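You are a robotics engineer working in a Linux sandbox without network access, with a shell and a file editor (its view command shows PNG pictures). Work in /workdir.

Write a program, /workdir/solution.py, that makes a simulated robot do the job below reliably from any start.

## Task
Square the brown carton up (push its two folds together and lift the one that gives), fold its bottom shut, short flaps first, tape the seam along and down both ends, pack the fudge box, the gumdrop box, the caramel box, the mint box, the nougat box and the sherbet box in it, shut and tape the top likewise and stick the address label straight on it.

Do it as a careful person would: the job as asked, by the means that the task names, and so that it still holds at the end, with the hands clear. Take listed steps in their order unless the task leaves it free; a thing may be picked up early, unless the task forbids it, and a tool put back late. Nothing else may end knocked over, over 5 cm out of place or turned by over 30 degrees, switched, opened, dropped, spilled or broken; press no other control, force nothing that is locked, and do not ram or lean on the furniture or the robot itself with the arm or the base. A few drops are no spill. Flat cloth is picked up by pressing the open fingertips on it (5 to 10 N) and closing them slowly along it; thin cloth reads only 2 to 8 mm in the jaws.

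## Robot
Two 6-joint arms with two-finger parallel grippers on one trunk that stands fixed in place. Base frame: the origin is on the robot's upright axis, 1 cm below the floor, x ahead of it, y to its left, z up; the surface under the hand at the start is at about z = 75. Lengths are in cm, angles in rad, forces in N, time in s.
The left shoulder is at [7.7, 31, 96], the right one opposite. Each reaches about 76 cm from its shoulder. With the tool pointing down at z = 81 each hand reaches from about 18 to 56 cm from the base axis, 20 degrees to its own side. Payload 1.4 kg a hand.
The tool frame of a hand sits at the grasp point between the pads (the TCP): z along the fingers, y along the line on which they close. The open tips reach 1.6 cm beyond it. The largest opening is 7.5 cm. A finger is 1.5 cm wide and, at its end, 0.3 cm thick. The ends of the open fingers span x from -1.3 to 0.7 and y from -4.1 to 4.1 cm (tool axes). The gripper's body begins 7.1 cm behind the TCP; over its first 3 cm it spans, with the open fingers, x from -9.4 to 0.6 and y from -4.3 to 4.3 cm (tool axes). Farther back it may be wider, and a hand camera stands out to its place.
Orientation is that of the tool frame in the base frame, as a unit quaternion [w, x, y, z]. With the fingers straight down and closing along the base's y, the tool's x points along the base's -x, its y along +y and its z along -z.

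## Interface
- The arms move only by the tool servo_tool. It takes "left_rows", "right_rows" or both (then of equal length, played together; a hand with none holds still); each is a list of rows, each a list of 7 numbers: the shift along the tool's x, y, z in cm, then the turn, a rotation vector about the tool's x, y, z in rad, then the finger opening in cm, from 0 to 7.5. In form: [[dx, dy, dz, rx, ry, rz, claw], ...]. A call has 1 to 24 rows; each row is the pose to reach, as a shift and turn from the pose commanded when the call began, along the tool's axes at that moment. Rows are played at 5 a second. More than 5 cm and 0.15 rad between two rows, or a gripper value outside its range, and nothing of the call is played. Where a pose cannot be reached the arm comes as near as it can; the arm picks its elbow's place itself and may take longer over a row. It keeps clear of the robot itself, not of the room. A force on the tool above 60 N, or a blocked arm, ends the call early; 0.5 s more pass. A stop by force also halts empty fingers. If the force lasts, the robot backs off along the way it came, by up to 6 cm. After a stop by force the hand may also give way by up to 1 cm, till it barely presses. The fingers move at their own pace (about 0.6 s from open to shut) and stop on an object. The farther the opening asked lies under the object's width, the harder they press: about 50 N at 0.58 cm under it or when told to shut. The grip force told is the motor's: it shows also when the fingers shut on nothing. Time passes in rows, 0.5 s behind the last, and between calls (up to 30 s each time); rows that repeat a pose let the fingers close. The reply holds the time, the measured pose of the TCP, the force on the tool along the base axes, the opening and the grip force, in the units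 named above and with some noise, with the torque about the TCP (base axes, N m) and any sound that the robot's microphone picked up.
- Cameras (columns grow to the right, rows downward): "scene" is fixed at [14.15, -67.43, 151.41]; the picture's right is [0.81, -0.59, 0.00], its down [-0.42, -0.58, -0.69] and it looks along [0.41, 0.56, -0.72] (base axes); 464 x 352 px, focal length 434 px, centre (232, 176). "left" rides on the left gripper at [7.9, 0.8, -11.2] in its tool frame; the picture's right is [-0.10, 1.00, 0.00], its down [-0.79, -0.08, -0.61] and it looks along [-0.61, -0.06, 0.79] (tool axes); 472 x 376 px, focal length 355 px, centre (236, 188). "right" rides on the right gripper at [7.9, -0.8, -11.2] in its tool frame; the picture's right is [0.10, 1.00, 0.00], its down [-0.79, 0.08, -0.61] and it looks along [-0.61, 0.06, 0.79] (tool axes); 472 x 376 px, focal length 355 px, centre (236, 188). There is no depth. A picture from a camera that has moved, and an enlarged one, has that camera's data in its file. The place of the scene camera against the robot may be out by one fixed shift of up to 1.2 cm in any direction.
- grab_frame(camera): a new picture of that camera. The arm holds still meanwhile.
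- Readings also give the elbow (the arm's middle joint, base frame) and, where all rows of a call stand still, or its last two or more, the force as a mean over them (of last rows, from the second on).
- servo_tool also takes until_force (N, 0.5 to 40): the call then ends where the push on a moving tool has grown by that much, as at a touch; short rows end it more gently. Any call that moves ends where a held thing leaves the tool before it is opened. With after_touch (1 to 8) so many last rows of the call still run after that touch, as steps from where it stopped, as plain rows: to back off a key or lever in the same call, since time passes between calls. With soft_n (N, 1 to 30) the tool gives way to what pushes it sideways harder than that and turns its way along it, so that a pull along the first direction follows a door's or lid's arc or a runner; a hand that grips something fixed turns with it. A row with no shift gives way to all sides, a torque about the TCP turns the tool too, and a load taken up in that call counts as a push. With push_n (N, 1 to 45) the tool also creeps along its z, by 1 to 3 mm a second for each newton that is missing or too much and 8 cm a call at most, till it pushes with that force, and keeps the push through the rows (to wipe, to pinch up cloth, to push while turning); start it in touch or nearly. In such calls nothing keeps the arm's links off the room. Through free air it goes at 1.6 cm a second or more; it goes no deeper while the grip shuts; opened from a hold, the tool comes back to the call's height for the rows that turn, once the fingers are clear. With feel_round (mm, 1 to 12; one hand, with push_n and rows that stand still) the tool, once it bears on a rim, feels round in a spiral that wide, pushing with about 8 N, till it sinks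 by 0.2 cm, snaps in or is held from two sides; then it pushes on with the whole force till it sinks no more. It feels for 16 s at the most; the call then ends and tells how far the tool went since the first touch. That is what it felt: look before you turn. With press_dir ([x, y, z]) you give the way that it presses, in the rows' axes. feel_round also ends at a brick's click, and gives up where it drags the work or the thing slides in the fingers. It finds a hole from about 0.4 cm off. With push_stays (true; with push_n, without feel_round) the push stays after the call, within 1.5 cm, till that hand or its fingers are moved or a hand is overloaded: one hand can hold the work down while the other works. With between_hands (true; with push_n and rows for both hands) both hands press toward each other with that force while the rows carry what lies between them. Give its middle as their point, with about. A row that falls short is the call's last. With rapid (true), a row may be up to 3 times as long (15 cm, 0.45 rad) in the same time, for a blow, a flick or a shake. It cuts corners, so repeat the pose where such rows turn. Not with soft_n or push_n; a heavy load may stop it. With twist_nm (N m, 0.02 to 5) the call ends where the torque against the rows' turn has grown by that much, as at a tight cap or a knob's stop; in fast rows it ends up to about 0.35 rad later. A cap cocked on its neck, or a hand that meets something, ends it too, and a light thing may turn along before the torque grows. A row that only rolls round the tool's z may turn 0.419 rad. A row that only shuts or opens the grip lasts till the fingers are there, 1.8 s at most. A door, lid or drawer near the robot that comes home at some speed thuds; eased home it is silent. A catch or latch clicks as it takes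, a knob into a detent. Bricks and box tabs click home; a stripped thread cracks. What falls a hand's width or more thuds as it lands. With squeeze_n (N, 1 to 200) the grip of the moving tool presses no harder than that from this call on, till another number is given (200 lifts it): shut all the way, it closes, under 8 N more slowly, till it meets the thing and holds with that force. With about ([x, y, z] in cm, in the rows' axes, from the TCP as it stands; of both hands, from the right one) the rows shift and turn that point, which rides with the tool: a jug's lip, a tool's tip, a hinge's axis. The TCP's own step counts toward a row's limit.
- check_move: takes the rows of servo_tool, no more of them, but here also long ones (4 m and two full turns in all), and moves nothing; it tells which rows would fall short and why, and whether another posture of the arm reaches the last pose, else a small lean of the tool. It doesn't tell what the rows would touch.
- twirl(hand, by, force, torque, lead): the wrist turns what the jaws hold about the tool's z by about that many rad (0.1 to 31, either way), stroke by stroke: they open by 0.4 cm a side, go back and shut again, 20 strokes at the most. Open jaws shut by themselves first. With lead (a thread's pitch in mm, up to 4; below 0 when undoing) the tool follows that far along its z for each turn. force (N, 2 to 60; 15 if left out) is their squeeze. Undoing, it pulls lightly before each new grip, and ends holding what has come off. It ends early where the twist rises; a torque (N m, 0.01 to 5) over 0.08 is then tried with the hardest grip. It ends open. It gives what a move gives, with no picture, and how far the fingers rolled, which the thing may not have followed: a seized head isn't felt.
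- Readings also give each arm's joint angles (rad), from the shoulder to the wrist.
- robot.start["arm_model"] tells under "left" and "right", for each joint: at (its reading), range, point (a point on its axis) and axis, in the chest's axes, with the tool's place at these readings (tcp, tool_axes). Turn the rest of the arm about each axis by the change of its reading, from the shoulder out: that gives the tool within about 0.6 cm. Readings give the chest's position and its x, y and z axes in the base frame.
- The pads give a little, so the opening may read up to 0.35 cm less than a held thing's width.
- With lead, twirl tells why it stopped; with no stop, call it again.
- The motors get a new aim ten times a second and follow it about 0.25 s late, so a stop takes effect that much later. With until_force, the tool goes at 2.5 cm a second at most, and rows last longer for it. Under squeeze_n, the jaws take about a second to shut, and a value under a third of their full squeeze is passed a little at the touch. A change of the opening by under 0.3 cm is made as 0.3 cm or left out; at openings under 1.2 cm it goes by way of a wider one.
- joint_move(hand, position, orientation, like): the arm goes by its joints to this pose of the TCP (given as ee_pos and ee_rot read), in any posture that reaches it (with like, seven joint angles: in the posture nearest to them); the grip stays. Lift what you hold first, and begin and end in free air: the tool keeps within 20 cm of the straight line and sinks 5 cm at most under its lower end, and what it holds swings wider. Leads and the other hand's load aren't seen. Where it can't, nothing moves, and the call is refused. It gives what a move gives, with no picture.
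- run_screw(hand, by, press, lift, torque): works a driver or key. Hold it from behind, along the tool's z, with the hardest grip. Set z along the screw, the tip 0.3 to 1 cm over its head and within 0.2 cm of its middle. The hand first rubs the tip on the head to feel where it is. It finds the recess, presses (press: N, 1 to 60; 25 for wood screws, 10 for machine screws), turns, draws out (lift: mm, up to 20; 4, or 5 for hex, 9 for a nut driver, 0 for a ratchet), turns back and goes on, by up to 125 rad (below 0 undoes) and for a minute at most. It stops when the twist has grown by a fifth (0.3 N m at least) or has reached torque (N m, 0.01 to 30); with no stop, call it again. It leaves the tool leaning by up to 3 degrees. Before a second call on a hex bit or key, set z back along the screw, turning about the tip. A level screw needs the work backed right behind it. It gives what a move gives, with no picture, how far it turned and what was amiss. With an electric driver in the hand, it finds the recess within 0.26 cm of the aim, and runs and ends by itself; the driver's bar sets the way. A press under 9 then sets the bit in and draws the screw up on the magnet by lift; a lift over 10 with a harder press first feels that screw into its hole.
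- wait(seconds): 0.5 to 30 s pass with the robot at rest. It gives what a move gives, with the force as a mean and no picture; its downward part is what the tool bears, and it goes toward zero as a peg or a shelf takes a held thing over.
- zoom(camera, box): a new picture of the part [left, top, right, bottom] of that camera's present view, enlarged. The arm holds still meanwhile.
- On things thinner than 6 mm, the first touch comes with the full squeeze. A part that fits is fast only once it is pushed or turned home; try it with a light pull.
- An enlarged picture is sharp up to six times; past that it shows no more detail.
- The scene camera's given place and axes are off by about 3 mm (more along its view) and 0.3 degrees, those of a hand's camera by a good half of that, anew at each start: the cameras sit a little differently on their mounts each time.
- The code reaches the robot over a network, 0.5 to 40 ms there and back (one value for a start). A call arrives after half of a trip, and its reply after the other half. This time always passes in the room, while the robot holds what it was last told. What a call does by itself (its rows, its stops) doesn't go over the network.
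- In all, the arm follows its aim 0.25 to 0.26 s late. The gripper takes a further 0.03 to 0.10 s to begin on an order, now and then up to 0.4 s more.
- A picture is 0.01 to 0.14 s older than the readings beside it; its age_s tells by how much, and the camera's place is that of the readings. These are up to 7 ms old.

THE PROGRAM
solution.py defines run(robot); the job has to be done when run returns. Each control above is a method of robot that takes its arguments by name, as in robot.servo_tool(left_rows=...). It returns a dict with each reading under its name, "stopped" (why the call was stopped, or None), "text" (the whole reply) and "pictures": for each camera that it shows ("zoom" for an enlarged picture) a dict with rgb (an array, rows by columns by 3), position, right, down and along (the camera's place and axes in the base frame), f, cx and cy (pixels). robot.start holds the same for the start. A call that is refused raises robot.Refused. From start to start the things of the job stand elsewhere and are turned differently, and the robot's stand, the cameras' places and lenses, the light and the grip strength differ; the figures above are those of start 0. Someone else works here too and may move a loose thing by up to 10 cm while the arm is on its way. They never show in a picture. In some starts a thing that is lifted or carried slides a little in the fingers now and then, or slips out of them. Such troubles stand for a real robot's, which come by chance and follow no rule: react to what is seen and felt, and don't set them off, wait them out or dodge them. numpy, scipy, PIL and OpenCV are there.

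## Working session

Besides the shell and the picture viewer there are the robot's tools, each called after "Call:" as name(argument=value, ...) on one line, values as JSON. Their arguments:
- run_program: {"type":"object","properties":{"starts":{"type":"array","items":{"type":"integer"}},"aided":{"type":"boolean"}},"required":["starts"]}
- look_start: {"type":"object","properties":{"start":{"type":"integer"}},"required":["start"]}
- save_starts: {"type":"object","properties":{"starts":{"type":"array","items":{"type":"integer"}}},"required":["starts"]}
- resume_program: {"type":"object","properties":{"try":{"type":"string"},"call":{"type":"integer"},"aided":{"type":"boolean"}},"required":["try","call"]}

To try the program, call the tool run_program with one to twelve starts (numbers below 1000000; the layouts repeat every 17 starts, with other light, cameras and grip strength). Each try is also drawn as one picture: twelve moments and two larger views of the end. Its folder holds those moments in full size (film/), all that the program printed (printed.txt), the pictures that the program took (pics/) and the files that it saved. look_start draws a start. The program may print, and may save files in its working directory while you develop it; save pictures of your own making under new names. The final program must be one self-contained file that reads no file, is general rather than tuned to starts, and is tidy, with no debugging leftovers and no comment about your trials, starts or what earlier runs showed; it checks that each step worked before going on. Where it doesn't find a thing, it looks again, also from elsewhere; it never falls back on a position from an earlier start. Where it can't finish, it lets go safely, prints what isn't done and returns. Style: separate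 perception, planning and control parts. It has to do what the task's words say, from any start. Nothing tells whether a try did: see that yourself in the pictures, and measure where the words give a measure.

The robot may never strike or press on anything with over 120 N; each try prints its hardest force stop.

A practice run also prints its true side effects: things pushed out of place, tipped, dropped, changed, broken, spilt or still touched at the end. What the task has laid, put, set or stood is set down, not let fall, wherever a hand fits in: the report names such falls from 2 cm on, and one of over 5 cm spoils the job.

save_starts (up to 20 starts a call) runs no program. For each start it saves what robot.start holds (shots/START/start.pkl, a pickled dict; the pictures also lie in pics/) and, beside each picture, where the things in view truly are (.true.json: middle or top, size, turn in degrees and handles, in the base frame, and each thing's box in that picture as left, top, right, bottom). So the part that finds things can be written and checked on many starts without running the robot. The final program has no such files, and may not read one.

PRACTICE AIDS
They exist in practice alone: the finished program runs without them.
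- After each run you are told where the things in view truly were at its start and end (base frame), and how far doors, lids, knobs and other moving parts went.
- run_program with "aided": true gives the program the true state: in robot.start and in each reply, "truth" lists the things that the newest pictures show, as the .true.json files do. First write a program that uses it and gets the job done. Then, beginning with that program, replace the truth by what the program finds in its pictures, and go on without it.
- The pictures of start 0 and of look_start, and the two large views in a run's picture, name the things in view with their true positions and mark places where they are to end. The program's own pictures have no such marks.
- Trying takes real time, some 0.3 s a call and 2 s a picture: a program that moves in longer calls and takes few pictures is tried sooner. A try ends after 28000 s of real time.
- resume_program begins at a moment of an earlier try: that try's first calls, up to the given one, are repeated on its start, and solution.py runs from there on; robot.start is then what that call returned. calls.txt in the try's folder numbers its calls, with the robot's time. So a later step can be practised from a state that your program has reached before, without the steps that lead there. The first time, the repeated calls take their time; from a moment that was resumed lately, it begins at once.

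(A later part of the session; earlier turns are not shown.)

```bash
cd /workdir && cat src/g_plans.py src/h_control.py
```

```text
# =============================================================================================
# Planning: where to work, and how to take hold of each thing
# =============================================================================================

def from_above(tools, height):
    """Paths that come straight down to the tool poses."""
    return np.stack([shift(z=height) @ tools, tools], -3)


def gun_grasp(hanging):
    """The tool in the gun's frame: plainly from above, or the other way round so that the gun can hang."""
    return shift(10, 0, -0.8) @ (rot_y(165) @ rot_z(180) if hanging else rot_y(175))


def gun_load(grasp):
    return np.c_[apply(inverse(grasp), Gun.BALLS[:, :3]), Gun.BALLS[:, 3]]


def gun_on_seam(carton, along, up, dip):
    """The gun's pose with its roller at this place in the seam's plane; at a dip of 90 it hangs plumb."""
    return carton.frame @ shift(along, 0, up) @ rot_x(90) @ rot_z(-dip) @ pose(-Gun.ROLLER)


TAB = 5.0                           # how far the tape goes down each end
FIRST_DIP, LAST_DIP = 98, 46


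def plan_work_spot(arms, place, upright):
    """Where the carton stands on the table and the gun can go along all of its seam.

    The seam points just past the left shoulder, so that the left arm can reach along the gun's far side.
    """
    shoulder = place_of(arms['left'].base)
    x, y, past = grid(np.arange(40, 53, 1), np.arange(-20, 15, 1.5), [1, 3, 5, 8])
    yaw = bearing([x - shoulder[0], y - shoulder[1]]) + past
    spots = Carton(x, y, place.table, yaw, place.carton.scale, corner=90, lying=False, other_end_shut=upright)
    wall, grasp = spots.end + Gun.ROLLER_RADIUS, gun_grasp(hanging=True)
    stations = ((wall + 4, -TAB, FIRST_DIP), (wall + 2, 3, FIRST_DIP), (0, 3, 75), (-wall, 3, LAST_DIP), (-wall - 1, -TAB, LAST_DIP))
    paths = np.stack([gun_on_seam(spots, along, spots.top + up, dip) @ grasp for along, up, dip in stations], 1)
    room = room_of(place, place.carton, place.gun, *place.boxes.values())
    ground = spots.patch((-12.5, 12.5), (-9, 9))
    merit = (rate_paths(arms['right'], paths, room, 2.2, 0, gun_load(grasp)) - 0.02 * np.abs(past - 5)
             + 0.06 * np.minimum(place.inside_edges(ground).min(1), 1.5)
             + 0.04 * np.minimum(distance_to([place.label, place.board], ground).min(1), 8))
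    merit -= 0.03 * np.maximum(norm((spots.place - shoulder)[:, :2]), 44) if upright else 0.004 * np.hypot(x - 42, y + 7)
    return spots.moved_to(spots.frame[best_of(merit, 'tape the carton anywhere on the table')])


def plan_gun_rest(arm, place, spot):
    """Where the gun can lie out of the way, turned so that either grasp reaches it."""
    x, y, yaw = grid(np.arange(12, 42, 2), np.arange(-76, -44, 2), np.arange(0, 80, 6))
    guns = replace(place.gun, x=x, y=y, yaw=yaw)
    room = room_of(place, place.gun)
    comfort = np.minimum(*(rate_paths(arm, from_above(guns.own_frame @ gun_grasp(hanging), 11), room, OPEN)
                           for hanging in (False, True)))
    ground = np.concatenate([guns.patch((0, 13), (-1, 1)), guns.patch((14, 31), (-4.5, 7.5))], 1)
    merit = (comfort + 0.1 * np.minimum(place.inside_edges(guns.patch((11, 27), (-2, 5))).min(1), 5)
             + 0.1 * np.minimum(distance_to(place.things(place.gun), ground).min(1), 4)
             + 0.015 * np.minimum(norm(ground - spot.point(14, 0, 0)).min(1), 22)
             - 0.004 * norm(guns.point(15, 0, 0) - place.gun.point(15, 0, 0)))
    return guns.moved_to(guns.frame[best_of(merit, 'lay the tape gun down within reach')])


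def plan_squaring_spot(place, spot):
    """Where to slide the flat carton, with room at both folds for a finger."""
    carton = place.carton
    x, y, yaw = grid(np.arange(38, 52, 1.5), np.arange(-22, 12, 2), np.arange(-100, -74, 5))
    ways = [replace(carton, x=carton.x + part * (x - carton.x), y=carton.y + part * (y - carton.y),
                    yaw=carton.yaw + part * (yaw - carton.yaw)) for part in (0.2, 0.5, 0.8, 1)]
    fixed, goals = [place.label, place.gun, place.board], ways[-1]
    space = [distance_to(fixed, way.patch((-21, 21), (-14, 14))).min(1) for way in ways]
    merit = (np.minimum(np.min(space, 0), 2) + np.minimum(space[-1], 4)
             + np.minimum(distance_to(fixed, goals.point(22, 0, 1.5)), 7)
             + np.minimum(place.inside_edges(goals.patch((-21, 4), (-14, 14))).min(1), 0)
             - 0.1 * np.hypot(x - spot.x + 1, y - spot.y) - 0.05 * np.abs(yaw + 87))
    return goals.moved_to(goals.frame[merit.argmax()])


def fold_touch(carton, hand, pitch, corner=0., up=0., out=0.):
    """A fingertip at the lying carton's left fold, or at its right one as that swings up to `corner`."""
    half = (carton.length + carton.width * cos(carton.corner)) / 2
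    along = -half - CARD - out if hand == 'left' else carton.length - half + carton.width * cos(corner) + 2 * CARD + out
    height = up + (hand == 'right') * carton.width * sin(corner)
    lean = np.maximum(28, 0.75 * (corner - 40)) if hand == 'left' else 15 + np.clip(0.1 * (corner - 20), 0, 7)
    return fingertip_at(carton.point(along, 0, height), carton.frame @ rot_y(-lean) @ rot_z(90) @ rot_y(180 - pitch))


def plan_fold_pitch(arm, hand, cartons, corners, room):
    """The forward pitch at which a hand keeps its fold within reach."""
    pitches = np.arange(-10, 51, 5)
    paths = np.stack([fold_touch(carton, hand, pitches, corner, up, 1.5)
                      for carton in cartons for corner in corners for up in (4, 0.5)], 1)
    return pitches[best_of(rate_paths(arm, paths, room, 0) - 0.003 * np.abs(pitches - 15), 'reach the carton\'s fold')]


def flap_pinch(carton, name, along, slant, flip, depth, angle=None):
    """The tool with its pads on both faces of a flap, the fingers slanting along its crease."""
    return carton.flap_frame(name, angle) @ shift(along, 0, carton.flap - depth) @ rot_y(180 - slant) @ rot_z(flip)


PINCH_GAP = 4.5


def plan_pinch(arm, name, states, room, middling=0.004):
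    """Poses of a pinch that holds a flap through states of the carton; the first and last are clear of it.

    A state is a pair: a motion of the whole carton, and the carton that it is applied to.
    """
    half = states[0][1].span(name) / 2 - 2.5
    along, slant, flip, depth = grid(np.linspace(-half, half, 9), np.arange(-80, 81, 8), [0, 180], [1.2, 2.2])
    pinches = [motion @ flap_pinch(carton, name, along, slant, flip, depth) for motion, carton in states]
    rooms = []
    for motion, carton in states:
        blocks = [Block(motion @ block.frame, block.half) for block in carton.blocks()]
        flap = blocks.pop(4 + FLAPS.index(name))
        rooms.append(room.plus(blocks, [flap]))
    comfort, ends = rate_paths(arm, np.stack(pinches, 1), rooms, 0, 0), []
    for end in (0, -1):
        (motion, carton), flap = states[end], rooms[end].grasped[-1]
        below = (pinches[end][:, :3, :3] @ FINGER_BALLS[:, :3].T).swapaxes(1, 2) @ -flap.frame[:3, 2] + FINGER_BALLS[:, 3]
        ends.append(motion @ flap_pinch(carton, name, along, slant, flip, -1.2 - below.max(1)))
        comfort = np.minimum(comfort, rate_paths(arm, np.stack([ends[-1], pinches[end]], 1), rooms[end], PINCH_GAP, 0) + 0.05)
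    best = best_of(comfort - middling * np.abs(along) - 0.001 * np.abs(slant) + 0.06 * depth, 'pinch the flap')
    return np.array([tools[best] for tools in (ends[0], *pinches, ends[1])])


def folding(carton, name, angle):
    """States of the carton while one flap is folded to the angle."""
    return [(np.eye(4), replace(carton, **{name: now})) for now in np.linspace(getattr(carton, name), angle, 5)]


def standing_up(lying, goal, bend):
    """States of a lying carton that is lifted by its upper flap, set on an edge, and tipped upright at the goal."""
    upright, half_width = replace(lying, lying=False), lying.width / 2 + CARD
    first = lying.frame @ shift(y=lying.flap / 2 - lying.rim / 2)
    last = goal.frame @ shift(y=-half_width)
    states = [(np.eye(4), replace(lying, F=-bend))]
    for tilt, part, lift in ((75, 0, 1), (60, 0.15, 2.5), (50, 0.6, 2.5), (43, 1, 2), (43, 1, -0.2), (30, 1, -0.2),
                             (15, 1, -0.1), (0, 1, 0)):
        tipped = rot_x(tilt) @ shift(y=half_width)
        swing = min(0, apply(tipped, [0, half_width, lying.rim])[1])
        motion = blend(first, last, part) @ shift(0, -swing, lift) @ tipped
        states.append((motion @ inverse(upright.frame), replace(upright, F=-bend * tilt / 90)))
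    return states


def rolling(carton, goal):
    """The pivot on the end walls, and the motions that roll a half shut carton over its far edge to the goal.

    The pivot is in line with that edge and the centre of mass, so the carton can be carried in balance.
    """
    thick, whole = carton.width + 2 * CARD, carton.wall + carton.flap + CARD / 2
    depth, height = (whole, thick) if carton.lying else (thick, whole)
    mass = vec(0, -0.35 * whole, thick / 2) if carton.lying else vec(0, -thick / 2, 0.65 * whole)
    balance = np.degrees(np.arctan2(-mass[1], mass[2]))
    first, last = carton.frame @ shift(y=depth / 2), goal.frame @ shift(y=-height / 2)
    stages = [(tilt, 0, 0) for tilt in np.linspace(0, balance, 3)] + [(balance, 0.1, 0.8), (balance, 1, 0.8)]
    stages += [(tilt, 1, -0.4) for tilt in np.linspace(balance, 90, 5)]
    return (1.3 * mass + depth / 2 * Y,
            [blend(first, last, part) @ shift(z=lift) @ rot_x(-tilt) @ inverse(first) for tilt, part, lift in stages])


def plan_roll(arm, hand, carton, goal, room):
    """Poses of the fingertip on this hand's end wall; the first and last are clear of it."""
    pivot, motions = rolling(carton, goal)
    frames, rooms = [], []
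    for motion, out in [(motions[0], 3), *((motion, 0) for motion in motions), (motions[-1], 3)]:
        moved = motion @ carton.frame
        frames.append(pose(apply(moved, pivot + SIDE[hand] * (carton.end + out) * X)) @ rot_z(bearing(moved[:3, 0])))
        rooms.append(room.plus(Block(motion @ block.frame, block.half) for block in carton.blocks()))
    return plan_touch(arm, frames, rooms, -SIDE[hand] * X)


def box_grasps(box, along, pitch, flip, roll=0, skew=0):
    """Tool poses in the box's frame, as low as the table lets the fingertips go."""
    low = 0.6 + 1.6 * cos(pitch) + 1.1 * np.abs(sin(pitch)) + 4 * np.abs(sin(roll))
    return shift(along, 0, np.maximum(low, box.size[2] - 1)) @ rot_z(flip + skew) @ rot_x(roll) @ rot_y(180 + pitch)


def box_load(box, in_tool):
    """Balls that cover a box whose frame has this pose in the tool's."""
    radius = box.size[2] / 2
    return np.c_[apply(in_tool, rectangle(*np.abs(box.size[:2] - 2 * radius)) + radius * UP), np.full(4, radius + 0.3)]


def plan_transfer(arms, box, goals, merits, room, goal_room, release, height):
    """The hand, the goal frame, and the poses at which to take the box and to set it down there."""
    along, pitch, flip = grid(np.linspace(-1, 1, 5) * (box.size[0] / 2 - 1.5), np.arange(-80, 81, 10), [0, 180])
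    roll, skew = grid([0, -10, 10], [0, -8, 8, -16, 16, -24, 24])
    picks = box.frame @ box_grasps(box, along[:, None], pitch[:, None], flip[:, None], roll, skew)
    plans = []
    for hand, arm in arms.items():
        comfort = rate_paths(arm, from_above(picks.reshape(-1, 4, 4), 5), room.plus(grasped=box.blocks()), OPEN, 0)
        comfort = comfort.reshape(picks.shape[:2]) - 0.012 * np.abs(roll) - 0.0003 * skew ** 2
        usable = np.flatnonzero(np.isfinite(comfort).any(1))
        if len(usable):
            puts = goals[:, None] @ box_grasps(box, along[usable], pitch[usable], flip[usable])
            ease = rate_paths(arm, from_above(puts.reshape(-1, 4, 4), height), goal_room, release, 0).reshape(len(goals), -1)
            merit = ease + merits[:, None] + (comfort.max(1) - 0.025 * np.abs(along) - 0.0007 * np.abs(pitch))[usable]
            goal, index = np.unravel_index(merit.argmax(), merit.shape)
            plans.append((merit.max(), hand, goals[goal], picks[usable[index], comfort[usable[index]].argmax()],
                          puts[goal, index]))
    return plans[best_of(np.array([plan[0] for plan in plans]), 'move the box')][1:]


def free_spots(box, place, busy):
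    """Frames at the left hand's side where the box is clear of the busy ground, and the merit of each."""
    x, y, turn = grid(np.arange(22, 62, 2), np.arange(8, 62, 2), [-50, -25, 0, 25, 50])
    boxes = replace(box, x=x, y=y, yaw=bearing([x - 6, y - 30]) + turn)
    ground = boxes.patch((-4, 4), (-4, 4), 4)
    space = distance_to(place.things(box), ground).min(1)
    apart = cdist(boxes.place, busy).min(1) - 5
    merit = 0.04 * np.minimum(space, 2.5) + 0.02 * np.minimum(apart, 6) - 0.006 * np.abs(np.hypot(x - 6, y - 30) - 36)
    merit[(space < 0.5) | (apart < 0) | (place.inside_edges(boxes.place) < 6)] = -np.inf
    best = np.argsort(-merit)[:80]
    return boxes.frame[best], merit[best]


def plan_flap_push(arm, hand, name, states, rooms, along=0.):
    """Poses in which a shut fingertip hovers before a flap, and then has it in each later state of the carton."""
    frames = [states[0].flap_frame(name, getattr(states[0], name) - 22)] + [state.flap_frame(name) for state in states[1:]]
    points = [apply(frame, [0, -0.35, 6.6]) + states[0].way(along, 0, 0) for frame in frames]
    return plan_stroke(arm, points, [room.plus(state.blocks()) for room, state in zip(rooms, states)],
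                       states[0].way(-0.5 * SIDE[hand], 0, -1))


def plan_seam_hold(arm, carton, room):
    """The open fingers with one tip on each shut long flap, near the left end."""
    along, pitch, skew, flip = grid([-6, -7.5, -9], np.arange(0, 51, 5), [0, -10, 10, -20, 20], [0, 180])
    tools = fingertip_at(carton.point(along, 0, carton.top), carton.frame @ rot_z(skew) @ rot_y(180 - pitch) @ rot_z(flip))
    comfort = rate_paths(arm, from_above(tools, 7), room, OPEN)
    return tools[best_of(comfort - 0.003 * np.abs(pitch - 25) - 0.004 * np.abs(skew), 'hold the flaps down')]


# =============================================================================================
# Control: driving the two arms
# =============================================================================================

class Hands:
    """Moves the tools to true poses; the arm models turn these into what the motors should read."""

    def __init__(self, robot):
        self.robot = robot
        self.reading = dict(robot.start)
        self.ideal = {hand: Arm(hand) for hand in HANDS}
        self.arm = dict(self.ideal)
        self.order = {hand: self.read_pose(hand) for hand in HANDS}
        self.gap = dict.fromkeys(HANDS, OPEN)
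        self.load = dict.fromkeys(HANDS)
        self.pinching = dict.fromkeys(HANDS, False)
        self.holding_down = dict.fromkeys(HANDS, False)

    def call(self, control, **arguments):
        try:
            reply = getattr(self.robot, control)(**arguments)
        except self.robot.Refused as refusal:
            raise Trouble(f'{control} was refused: {refusal}') from refusal
        self.reading.update(reply)
        return reply

    def read_pose(self, hand):
        w, x, y, z = self.reading[f'{hand}_ee_rot']
        return pose(self.reading[f'{hand}_ee_pos'], Rotation.from_quat([x, y, z, w]).as_matrix())

    def joints(self, hand):
        return self.ideal[hand].solve(self.read_pose(hand))[0]

    def ordered_joints(self, hand):
        return self.ideal[hand].solve(self.order[hand])[0]

    def tool(self, hand):
        return self.arm[hand].tool(self.joints(hand))

    def fingertip(self, hand):
        return apply(self.tool(hand), FINGERTIP)

    def opening(self, hand):
        return self.reading[f'{hand}_finger_gap']

    def busy(self, hand):
        return self.pinching[hand] or self.holding_down[hand]

    def balls(self, hand):
        return self.arm[hand].balls(self.joints(hand), self.opening(hand), self.load[hand])

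    def pressing(self, hand, tool, force):
        return self.arm[hand].exerting(tool, (force, FINGERTIP))

    def wait(self, seconds):
        self.call('wait', seconds=seconds)

    def move(self, step=3., turn=0.13, **goals):
        """Straight through the poses given for each hand, by at most `step` and `turn` a row."""
        corners = {hand: [self.order[hand]] for hand in goals}
        for hand, tools in goals.items():
            joints, margins = self.arm[hand].solve(np.reshape(tools, (-1, 4, 4)))
            if margins.min() < -0.08:
                raise Trouble(f'a pose is out of the {hand} arm\'s reach')
            corners[hand] += list(self.ideal[hand].tool(np.clip(joints, *JOINT_RANGE)))
        paths = {hand: [] for hand in goals}
        for legs in zip(*(zip(poses, poses[1:]) for poses in corners.values())):
            count = 1 + int(max(max(norm(place_of(second) - place_of(first)) / step,
                                    norm(turn_between(first, second)) / turn) for first, second in legs))
            for hand, leg in zip(goals, legs):
                paths[hand] += [blend(*leg, (index + 1) / count) for index in range(count)]
        self.play(paths)

    def play(self, paths, **options):
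        count = len(next(iter(paths.values())))
        for batch in np.array_split(np.arange(count), -(-count // 24)):
            rows = {f'{hand}_rows': [self.row(hand, path[index]) for index in batch] for hand, path in paths.items()}
            stopped = self.call('servo_tool', **rows, **options)['stopped']
            for hand, path in paths.items():
                self.order[hand] = self.read_pose(hand) if stopped else path[batch[-1]]
            if stopped:
                raise Trouble(f'a move was stopped: {stopped}')

    def row(self, hand, target):
        offset = apply(inverse(self.order[hand]), place_of(target))
        return [*offset.tolist(), *turn_between(self.order[hand], target).tolist(), float(self.gap[hand])]

    def grip(self, squeeze=200, **gaps):
        gaps = {hand: gap for hand, gap in gaps.items() if gap != self.gap[hand]}
        if gaps:
            self.gap.update(gaps)
            self.play({hand: [self.order[hand]] * (1 if squeeze == 200 else 6) for hand in gaps}, squeeze_n=squeeze)

    def pinch(self, hand):
        self.pinching[hand] = True
        self.grip(**{hand: 0})

    def unpinch(self, hand, clear):
        self.grip(**{hand: PINCH_GAP})
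        self.pinching[hand] = False
        self.move(**{hand: clear}, step=2)

    def draw_back(self, hand, distance, way=None):
        """Along the fingers or the given way, as far as the arm can."""
        tool = self.tool(hand)
        tools = pose(np.outer(np.linspace(0, distance, 9), -tool[:3, 2] if way is None else unit(way))) @ tool
        self.move(**{hand: tools[max(0, np.cumprod(self.arm[hand].solve(tools)[1] > -0.02).sum() - 1)]}, step=2)

    def travel(self, hand, goal, room, step=4.5):
        """To a tool pose or a posture, round whatever is in the room."""
        arm = self.arm[hand]
        if goal.ndim == 2:
            goal, margin = arm.solve(goal)
            if margin < -0.03:
                raise Trouble(f'a goal is out of the {hand} arm\'s reach')
        start = self.ordered_joints(hand)
        if np.abs(goal - start).max() < 0.003:
            return
        room = replace(room, balls=self.balls(OTHER[hand]))
        poses = self.ideal[hand].tool(plan_route(arm, start, goal, room, self.opening(hand), self.load[hand]))
        path = [poses[0]]
        for before, after in zip(poses, poses[1:]):
            if norm(place_of(after) - place_of(path[-1])) > step or norm(turn_between(path[-1], after)) > 0.032 * step:
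                path.append(before)
        self.play({hand: path[1:] + [poses[-1]]})
```

```bash
cd /workdir && cat src/c_things.py src/f_planning.py src/z_dev.py
```

```text
# =============================================================================================
# Models of the things
# =============================================================================================

CARD = 0.3          # thickness of the carton's card
FLAPS = 'NRFL'      # near, right, far and left, as the robot sees them; N and F are the long ones


def sprung_back(angle):
    """Where a flap comes to rest after it has been held at the angle for some seconds."""
    return 0.64 * (angle - 9)


def rectangle(length, width):
    return CORNERS[FACES[-1]] * [length / 2, width / 2, 0]


@dataclass(frozen=True)
class Thing:
    """Something on the table. While it is being looked for, its fields may be arrays of guesses."""
    x: float
    y: float
    table: float
    yaw: float
    scale: float = 1.

    frame = property(lambda self: shift(self.x, self.y, self.table) @ rot_z(self.yaw))
    place = property(lambda self: vec(self.x, self.y, self.table))

    def point(self, along, across, up):
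        return self.place + (self.frame[..., :3, :3] @ vec(along, across, up)[..., None])[..., 0]

    def way(self, along, across, up):
        return self.point(along, across, up) - self.place

    def moved_to(self, frame):
        return replace(self, x=frame[0, 3], y=frame[1, 3], yaw=bearing(frame[:3, 0]))

    def is_near(self, other, distance, angle):
        return norm(self.place - other.place) < distance and abs(self.yaw - other.yaw) < angle

    def patch(self, along, across, step=3.):
        """Points just over the table that cover a rectangle, given by its limits in this thing's frame."""
        spans = [np.linspace(*limits, int(np.ptp(limits) / step) + 2) for limits in (along, across)]
        return apply(self.frame, vec(*grid(*spans), 1.5))


@dataclass(frozen=True)
class Carton(Thing):
    """The carton. Its frame is on the table under its middle, x along its length to the right.

    The flap angles are those of the end that is worked on, from 0 (open) to 90 (shut). That end is
    on top, or faces the robot while the carton is lying.
    """
    corner: float = 2.          # angle between the walls: 0 flat, 90 square
    N: float = 0.
    R: float = 0.
    F: float = 0.
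    L: float = 0.
    lying: bool = True
    other_end_shut: bool = False

    length = property(lambda self: 24.0 * self.scale)       # inside measures
    width = property(lambda self: 17.0 * self.scale)
    wall = property(lambda self: 10.1 * self.scale)
    flap = property(lambda self: self.width / 2)
    rim = property(lambda self: self.wall + (CARD / 2 if self.other_end_shut else self.flap))
    top = property(lambda self: self.rim + CARD / 2)        # of the shut long flaps
    end = property(lambda self: self.length / 2 + CARD)     # x of the right wall's outside

    def span(self, name):
        return self.length if name in 'NF' else self.width

    def opened_to(self, corner):
        """The lying carton after its walls have swung up, the lowest one staying in place."""
        moved = self.frame @ shift(self.width / 2 * (cos(corner) - cos(self.corner)))
        return replace(self.moved_to(moved), corner=corner)

    def hinge(self, name):
        """Frame in the middle of a flap's crease: x along it, y inward, z along the open flap."""
        tube = self.frame
        if self.lying:
            whole = self.rim + self.flap
            tube = tube @ shift(0, whole / 2, CARD + self.width / 2 * sin(self.corner)) @ rot_x(90)
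        if name in 'FL':
            tube = tube @ rot_z(180)
        if name in 'NF':
            middle = shift(-self.width / 2 * cos(self.corner), -self.width / 2 * sin(self.corner), self.rim)
        else:
            middle = shift(self.length / 2, 0, self.rim - CARD) @ rot_z(self.corner)
        return tube @ middle @ shift(y=-CARD / 2)

    def flap_frame(self, name, angle=None):
        return self.hinge(name) @ rot_x(-np.asarray(getattr(self, name) if angle is None else angle))

    def panels(self):
        """Frame, half width and half height of the four walls and then of the four flaps."""
        heights = [self.rim if name in 'NF' else self.rim - 1.5 * CARD for name in FLAPS]
        walls = [(self.hinge(name) @ shift(z=-height / 2), self.span(name) / 2, height / 2)
                 for name, height in zip(FLAPS, heights)]
        return walls + [(self.flap_frame(name) @ shift(z=self.flap / 2), self.span(name) / 2 - CARD, self.flap / 2)
                        for name in FLAPS]

    def faces(self):
        outsides = [apply(frame, vec(wide, CARD / 2, high)[..., None, :] * CORNERS[FACES[2]])
                    for frame, wide, high in self.panels()]
        return np.stack(np.broadcast_arrays(*outsides), -3)

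    def blocks(self, without=''):
        return [Block(frame, vec(wide, CARD / 2, high))
                for name, (frame, wide, high) in zip('....' + FLAPS, self.panels()) if name not in without]


@dataclass(frozen=True)
class Box(Thing):
    """A box of sweets, with x along its longer side on the table."""
    shape: tuple = (7.5, 5., 3.)

    size = property(lambda self: np.multiply.outer(self.scale, self.shape))
    middle = property(lambda self: self.frame @ shift(z=self.size[..., 2] / 2))

    def blocks(self):
        return [Block(self.middle, self.size / 2)]

    def faces(self):
        return self.blocks()[0].faces()


# In the order of packing: the usual size, the hue of the box and that of the band on it.
BOXES = {'fudge': ((8.0, 5.2, 3.4), 55, -55), 'gumdrop': ((7.8, 5.0, 2.8), 0, -88),
         'caramel': ((7.5, 5.0, 3.25), -53, -130), 'mint': ((7.05, 4.55, 2.2), -128, 0),
         'nougat': ((8.0, 4.45, 2.8), 128, 0), 'sherbet': ((7.25, 4.8, 3.0), -87, -87)}
PLAINEST_FIRST = ('fudge', 'nougat', 'sherbet', 'caramel', 'mint', 'gumdrop')   # whose hue is on no other box


@dataclass(frozen=True)
class Gun(Thing):
    """The tape gun on its side. Its own frame is at the handle's end, in the middle of the tape's width."""
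    HALF_WIDTH = 2.9
    ROLLER, ROLLER_RADIUS = np.array([29.45, -3.3, 0]), 1.25
    ROLL = np.array([19.2, 2.5, 0])
    WEIGHT, WEIGHT_AT = 4.3, np.array([18.5, 1, 0])
    BALLS = np.array([[1, 0, 0, 1.7], [4, 0, 0, 1.7], [7, 0, 0, 1.7], [21.6, 2.5, 0, 3.4], [16.8, 2.5, 0, 3.4],
                      [19.2, 4.9, 0, 3.4], [19.2, 0, 0, 3.4], [25, -1.5, 0, 3], [28.6, -2, 0, 2.7]])

    own_frame = property(lambda self: self.frame @ shift(z=self.HALF_WIDTH))

    def blocks(self):
        return [Block(self.own_frame @ shift(6.2, 0, -0.7), vec(6.2, 1.1, 1.9)),
                Block(self.own_frame @ shift(19.2, 2.3), vec(5.3, 5.5, 2.9)),
                Block(self.own_frame @ shift(27.5, -1.5), vec(3.2, 3.1, 2.9))]

    def faces(self):
        """The red parts: the handle and the hub of the roll."""
        hub = self.own_frame[..., None, :, :] @ pose(self.ROLL + 2.5 * UP) @ rot_z(np.arange(0, 180, 30))
        return np.concatenate([self.blocks()[0].faces(), apply(hub, rectangle(7.4, 2))], -3)


@dataclass(frozen=True)
class Label(Thing):
    """The label, with x along it away from the end that overhangs its feeder."""
    height: float = 7.5
    LENGTH, WIDTH = 11.4, 7.6

    def blocks(self):
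        return [Block(self.frame @ shift(2.6, 0, self.height / 2), vec(5.9, 6, self.height / 2)),
                Block(self.frame @ shift(z=self.height), vec(self.LENGTH / 2, self.WIDTH / 2, 0.5))]

    def faces(self):
        return apply(self.frame @ shift(z=self.height), rectangle(self.LENGTH, self.WIDTH))[..., None, :, :]


@dataclass(frozen=True)
class Board(Thing):
    """The leaning board with the instructions. Its frame is on its front edge, x away from the robot."""

    def blocks(self):
        return [Block(self.frame @ rot_y(28) @ shift(10, 0, 15), vec(10, 26, 15)),
                Block(self.frame @ shift(30, 0, 40), vec(10, 90, 40))]


@dataclass
class Workplace:
    """Where everything was last seen. The table's edges have their x pointing off it."""
    carton: Carton = None
    gun: Gun = None
    label: Label = None
    board: Board = None
    boxes: dict = field(default_factory=dict)
    edges: list = field(default_factory=list)

    table = property(lambda self: self.carton.table)

    def things(self, *without):
        things = [self.carton, self.gun, self.label, self.board, *self.boxes.values()]
        return [thing for thing in things if thing and not any(thing is other for other in without)]

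    def inside_edges(self, points):
        return np.min([(edge.place - points) @ edge.way(1, 0, 0) for edge in self.edges], 0)


def distance_to(things, points):
    return np.min([np.full(points.shape[:-1], 99.)]
                  + [block.distance(points) for thing in things for block in thing.blocks()], 0)


# =============================================================================================
# Planning: postures and routes that keep clear of things
# =============================================================================================

ATTITUDES = pose(axes=Rotation.random(24000, random_state=1).as_matrix())
ATTITUDES = ATTITUDES[ATTITUDES[:, 2, 2] < 0.1]         # the fingers never need to point up


@dataclass(frozen=True)
class Room:
    """What an arm has to keep clear of. Only the fingers may touch what is `grasped`."""
    table: float
    blocks: tuple = ()
    grasped: tuple = ()
    balls: tuple = ()

    def plus(self, blocks=(), grasped=()):
        return replace(self, blocks=self.blocks + tuple(blocks), grasped=self.grasped + tuple(grasped))

    def clearances(self, middles, radii):
        """For each ball."""
        distance = middles[..., 2] - self.table
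        for block in (PEDESTAL, TRUNK, *self.blocks):
            distance = np.minimum(distance, block.distance(middles))
        unfingered = np.s_[..., :-2 * len(FINGER_BALLS)]
        for block in self.grasped:
            distance[unfingered] = np.minimum(distance, block.distance(middles))[unfingered]
        return np.minimum(distance - radii, (self.apart(middles, radii) - 2.5) / 2 if self.balls else np.inf)

    def apart(self, middles, radii):
        """For each ball, how far it is from the other arm."""
        return (cdist(middles.reshape(-1, 3), self.balls[0]) - self.balls[1]).min(-1).reshape(middles.shape[:-1]) - radii


def rate_paths(arm, paths, rooms, gap, touching=2, load=None):
    """Comfort of each path of tool poses: its joint margin, or less where it passes close to a thing.

    `rooms` is one room, or one for each pose. The last `touching` balls of the fingers may touch.
    """
    joints, margins = arm.solve(paths)
    comfort = np.minimum(margins.min(-1), 0.35)
    comfort[np.abs(np.diff(joints, axis=-2, prepend=joints[:, :1])).max((-1, -2)) > 2] = -1
    for index in range(paths.shape[1]):
        room = rooms[index] if isinstance(rooms, list) else rooms
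        alive = comfort > 0
        if not alive.any():
            break
        clearances = room.clearances(*arm.balls(joints[alive, index], gap, load))[:, :-touching or None]
        comfort[alive] = np.minimum(comfort[alive], 0.15 + 0.2 * clearances.min(-1))
    return np.where(comfort > 0, comfort, -np.inf)


def best_of(comfort, what):
    if not np.isfinite(comfort).any():
        raise Trouble(f'no way to {what}')
    return int(np.argmax(comfort))


def plan_route(arm, start, goal, room, gap, load):
    """Joint postures from start to goal that keep 3 cm clear, less only near ends that are closer."""
    ends = np.array([start, goal])
    end_places = place_of(arm.tool(ends))
    end_clearances = room.clearances(*arm.balls(ends, gap, load))

    def slack(corners):
        parts = (1 - np.cos(np.linspace(0, np.pi, 22)))[:, None] / 2
        joints = corners[:, :-1, None] + parts * np.diff(corners, axis=1)[:, :, None]
        tool, (shoulder, _, _, root, _) = arm.chain(joints)
        away = norm(place_of(tool)[..., None, :] - end_places)
        wanted = np.minimum(3, (end_clearances - 0.3 + 0.2 * away[..., None]).min(-2))
        wanted = np.minimum(wanted, 1 + 0.2 * away.min(-1, keepdims=True))
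        ahead = ((root - shoulder) * unit(shoulder - place_of(arm.base))).sum(-1) - 6
        return np.minimum((room.clearances(*arm.balls(joints, gap, load)) - wanted).min(-1), ahead).min((1, 2))

    dice = np.random.default_rng(0)
    best = np.linspace(start, goal, 4)
    best_slack = slack(best[None])[0]
    for attempt, spread in enumerate(np.linspace(0.15, 1, 24)):
        if best_slack >= 0:
            break
        if attempt % 3 == 2:
            middles = best[1:3] + dice.normal(0, 0.1, (40, 2, 6))
        else:
            parts = dice.uniform([[0], [0.6]], [[0.4], [1]], (40, 2, 1))
            lift = dice.uniform(0, 1.5 * spread, (40, 1, 1)) * [0, -0.6, -0.4, 0.3, 0, 0]
            middles = start + parts * (goal - start) + lift + dice.normal(0, 0.4 * spread, (40, 2, 6))
        middles = np.clip(middles, JOINT_RANGE[0] + [0.5, 0.6, 0.5, 0.1, 0.1, 0.1], JOINT_RANGE[1] - [0.5, *[0.1] * 5])
        corners = np.concatenate([np.tile(start, (40, 1, 1)), middles, np.tile(goal, (40, 1, 1))], 1)
        slacks = slack(corners)
        index = np.argmax(100 * np.minimum(slacks, 0) - norm(np.diff(corners, axis=1)).sum(1))
        if slacks[index] > best_slack:
            best, best_slack = corners[index], slacks[index]
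    if best_slack < -1:
        raise Trouble('no clear route for the arm')
    return np.vstack([np.linspace(first, second, int(np.abs(second - first).max() / 0.01) + 2)
                      for first, second in zip(best, best[1:])])


def viewpoints(hand, arm, target, distances, room, steepness=45):
    """Postures from which the hand's camera looks past the fingertips at the target."""
    camera = hand_camera(hand)
    sight = ATTITUDES[:, :3, :3] @ camera[:3, :3] @ unit([0, -0.2, 1])
    steep = sight[:, 2] < -sin(steepness)
    ranges = np.random.default_rng(0).uniform(*distances, (steep.sum(), 1))
    tools = pose(target - sight[steep] * ranges, ATTITUDES[steep, :3, :3]) @ pose(-place_of(camera))
    joints, margins = arm.solve(tools)
    joints = joints[(margins > 0.12) & (np.abs(joints[:, 0]) < 1.3) & (joints[:, 1] > -0.3)]
    return joints[room.clearances(*arm.balls(joints, OPEN)).min(-1) > 3.5]


def spread_out(choices, start):
    """One posture from each set, all as unlike as can be, in an order that is short to travel."""
    chosen = [start]
    for joints in choices:
        if len(joints):
            chosen.append(joints[norm((joints[:, None] - chosen) * [1, 1, 1, 1, 1, 0.5]).min(1).argmax()])
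    tour, left = chosen[:1], chosen[1:]
    while left:
        tour.append(left.pop(int(np.argmin(norm(left - tour[-1])))))
    return tour[1:]


def room_of(place, *without):
    return Room(place.table, tuple(block for thing in place.things(*without) for block in thing.blocks()))


def plan_stroke(arm, points, rooms, pointing, gap=0., steadiness=3.):
    """Poses that lead the fingertip through the points, each clear of its room, with little turning."""
    attitudes = ATTITUDES[ATTITUDES[:, :3, 2] @ unit(pointing) > 0.1]
    stages = []
    for point, room in zip(points, rooms):
        joints, margins = arm.solve(fingertip_at(point, attitudes))
        index = np.flatnonzero(margins > 0.04)
        clearance = room.clearances(*arm.balls(joints[index], gap))[:, :-2].min(-1, initial=0.8)
        index, clearance = index[clearance > -0.8], clearance[clearance > -0.8]
        if not len(index):
            raise Trouble('the fingertip cannot get to where it has to push')
        worth = 4 * np.minimum(margins[index], 0.3) + 2 * clearance + 0.7 * attitudes[index, :3, 2] @ unit(pointing)
        best = np.argsort(-worth)[:900]
        stages.append((joints[index[best]], worth[best]))
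    total, steps = stages[0][1], []
    for (before, _), (after, worth) in zip(stages, stages[1:]):
        options = total[:, None] - steadiness * cdist(before, after, 'sqeuclidean')
        total = options.max(0) + worth
        steps.append(options.argmax(0))
    picks = [total.argmax()]
    for step in steps[::-1]:
        picks.append(step[picks[-1]])
    return arm.tool(np.array([joints[pick] for (joints, _), pick in zip(stages, picks[::-1])]))


def plan_touch(arm, frames, rooms, pointing):
    """Poses that keep a shut fingertip, unturned, at the origin of each of the upright frames."""
    attitudes = ATTITUDES[ATTITUDES[:, :3, 2] @ unit(pointing) > 0.2]
    paths = np.array(frames) @ fingertip_at(np.zeros(3), attitudes)[:, None]
    comfort = rate_paths(arm, paths, rooms, 0, 4) + 0.2 * attitudes[:, :3, 2] @ unit(pointing)
    return paths[best_of(comfort, 'put a fingertip there')]


# ---- development harness (not in the final build) ----
import pickle, time, traceback
np.set_printoptions(precision=2, suppress=True, linewidth=160)
class Spy:
    def __init__(s, robot):
        s.r=robot; s.start=robot.start; s.Refused=robot.Refused; s.n=0; s.truth={}; s.fresh={}; s.log=[]; s.take(robot.start); s.said=set(); s.pics=0
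    def take(s, r):
        s.last=r
        if 'truth' in r: s.fresh.update({t['name']:t for t in r['truth']}); s.truth.update(s.fresh)
    def __getattr__(s, name):
        def f(**k):
            s.n+=1; r=getattr(s.r,name)(**k)
            if name in('servo_tool','wait') and 'travel' not in [f.name for f in traceback.extract_stack()]: s.fresh={}
            s.take(r)
            if name in('grab_frame','zoom'): s.pics+=1
            for l in r['text'].split('\n'):
                if not l.startswith(('left_','right_','clock','chest','left joints allow','right joints allow')) and 'times; it has' not in l and l.strip() and l!='taken' and 'rip' not in l.split(): print(f'   [{s.n}]',l[:140])
            return r
        return f
import json, os, sys
CFG=json.load(open('/workdir/dev.json'))
WALLS={'front':(0,8.65),'back':(0,-8.65),'left':(-12.2,0),'right':(12.2,0)}
def true_carton(F):
    """middle, yaw, tilt, angles from the true state"""
    g=lambda n:F.get('brown carton '+n); A={n.split()[2][0]+n.split()[3][0]:t['now'] for n,t in F.items() if 'now' in t and n.startswith('brown')}
    th=A.get('rw',A.get('lw',180-A.get('bw',np.nan))); A['rw']=th; th=90 if np.isnan(th) else th; P,Q=[],[]
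    for w,(x,y) in WALLS.items():
        c=np.array([x-y*cos(th),y*sin(th),0]); t=F.get('brown carton') if w=='front' else g(w+' wall'); d=np.array([np.sign(y),0,0]) if y else np.sign(x)*np.array([cos(th),-sin(th),0])
        if t: P.append(c); Q.append(t['centre'])
        for e,s in (('bottom',-1),('top',1)):
            t=g(f'{w} {e} flap')
            if t: p=c+[0,0,s*(4.7 if x else 5.07)]; P+=[p,p+8*s*d]; Q+=[t['pivot'],np.array(t['pivot'])+8*np.array(t['axis'])]
    if len(P)<3: return None
    P,Q=np.array(P,float),np.array(Q,float); R=Rotation.align_vectors(Q-Q.mean(0),P-P.mean(0))[0].as_matrix()
    return Q.mean(0)-R@P.mean(0),wrap(bearing(R[:,0])+90,180)-90,np.degrees(np.arccos(min(1,abs(R[2,2])))),A
def tc(tag=''):
    t=true_carton(SPY.fresh)
    if t is None: return tag+' (no truth)'
    m,yaw,tilt,A=t; m=apply(JOB.dev['G'],m); end='t' if JOB.place.carton.other_end_shut else 'b'
    return f"{tag} T({m[0]:.1f},{m[1]:.1f},{yaw+bearing(JOB.dev['G'][:3,0]):.0f}) t{tilt:.0f} c{A.get('rw',A.get('lw',0)):.0f} "+' '.join(f'{k}{v:.0f}' for k,v in sorted(A.items()) if k[1]!='w' and abs(v)>1.5 and (k[1]==end or abs(v-90)>4))
def dbg(tag='',size=50,at=None):
    v=JOB.eyes.close_up(JOB.place.carton.point(0,0,12) if at is None else at,size); cv2.imwrite(f'dbg{SPY.n:04d}.png',np.clip(np.exp(v.level)-4,0,255).astype(np.uint8)[...,::-1] if 'zoom' not in SPY.last['pictures'] else SPY.last['pictures']['zoom']['rgb'][...,::-1])
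    if tag!='': print('  ',SPY.n,tc(str(tag)))
def _wrap(cls,name,after):
    f=getattr(cls,name)
    def g(s,*a,**k):
        r=f(s,*a,**k); after(s,r,*a); return r
    setattr(cls,name,g)
def _seen(s,c,*a):
    if CFG.get('v',1) and 'G' in JOB.dev: print(f"  {SPY.n} see({c.x:.1f},{c.y:.1f},{c.yaw:.0f}) c{c.corner:.0f} "+' '.join(f'{n}{getattr(c,n):.0f}' for n in FLAPS if abs(getattr(c,n))>1.5),tc('|'))
_wrap(Eyes,'look_at_carton',_seen)
def _surveyed(s,r):
    t=SPY.truth.get('brown carton'); c=s.place.carton
    if t: m=apply(pose(t['centre'])@rot_z(t['yaw']),[8.5,0,0]); m[2]=t['foot_top_z'][0]; JOB.dev['G']=c.frame@inverse(pose(m)@rot_z(t['yaw']))
_wrap(Eyes,'survey',_surveyed)
class _P(pickle.Pickler):
    def persistent_id(s,o):
        if isinstance(o,Spy): return 'SPY'
        if isinstance(o,type) and globals().get(o.__name__) is o: return o.__name__
class _U(pickle.Unpickler):
    def persistent_load(s,p): return globals()[p]
def save(name,o): _P(open(name,'wb')).dump(o)
def restore(name): return _U(open(name,'rb')).load()
SPY=None
def run(robot):
    global SPY,JOB
    SPY=Spy(robot); first=0; key=lambda r:[r['clock'],r['left_ee_pos'],r['right_ee_pos']]
    if robot.start['clock']>0:
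        import glob
        for f in sorted(glob.glob('/workdir/runs/*/mark*.json'))[::-1]:
            k=json.load(open(f))
            if abs(k[0]-robot.start['clock'])<.3 and np.allclose(k[1:],key(robot.start)[1:],atol=.15): break
        else: print('no mark',key(robot.start)); return
        JOB,first,SPY.n,T=restore(f[:-4]+'pkl'); SPY.truth={**T,**SPY.truth}; N=Job(SPY)
        for a,b in ((JOB,N),(JOB.hands,N.hands),(JOB.eyes,N.eyes),(JOB.place,N.place)): a.__dict__.update({**b.__dict__,**a.__dict__})
    else: JOB=Job(SPY); JOB.dev={}
    for i,(what,step) in enumerate(JOB.steps()):
        if i<first: continue
        t0=time.process_time()
        try: step()
        except Exception as e:
            print('FAILED',what,SPY.n,repr(e),' < '.join(f'{f.name}:{f.lineno}' for f in traceback.extract_tb(e.__traceback__)[::-1][:5])); save('fail.pkl',JOB)
            if 'G' in JOB.dev: dbg('end')
            return
        print(f'#{i} {what[:14]} @{SPY.n} {time.process_time()-t0:.0f}s'); save(f'mark{i}.pkl',(JOB,i+1,SPY.n,SPY.truth)); json.dump(key(JOB.hands.reading),open(f'mark{i}.json','w'))
        if i>=CFG.get('until',99): break
```

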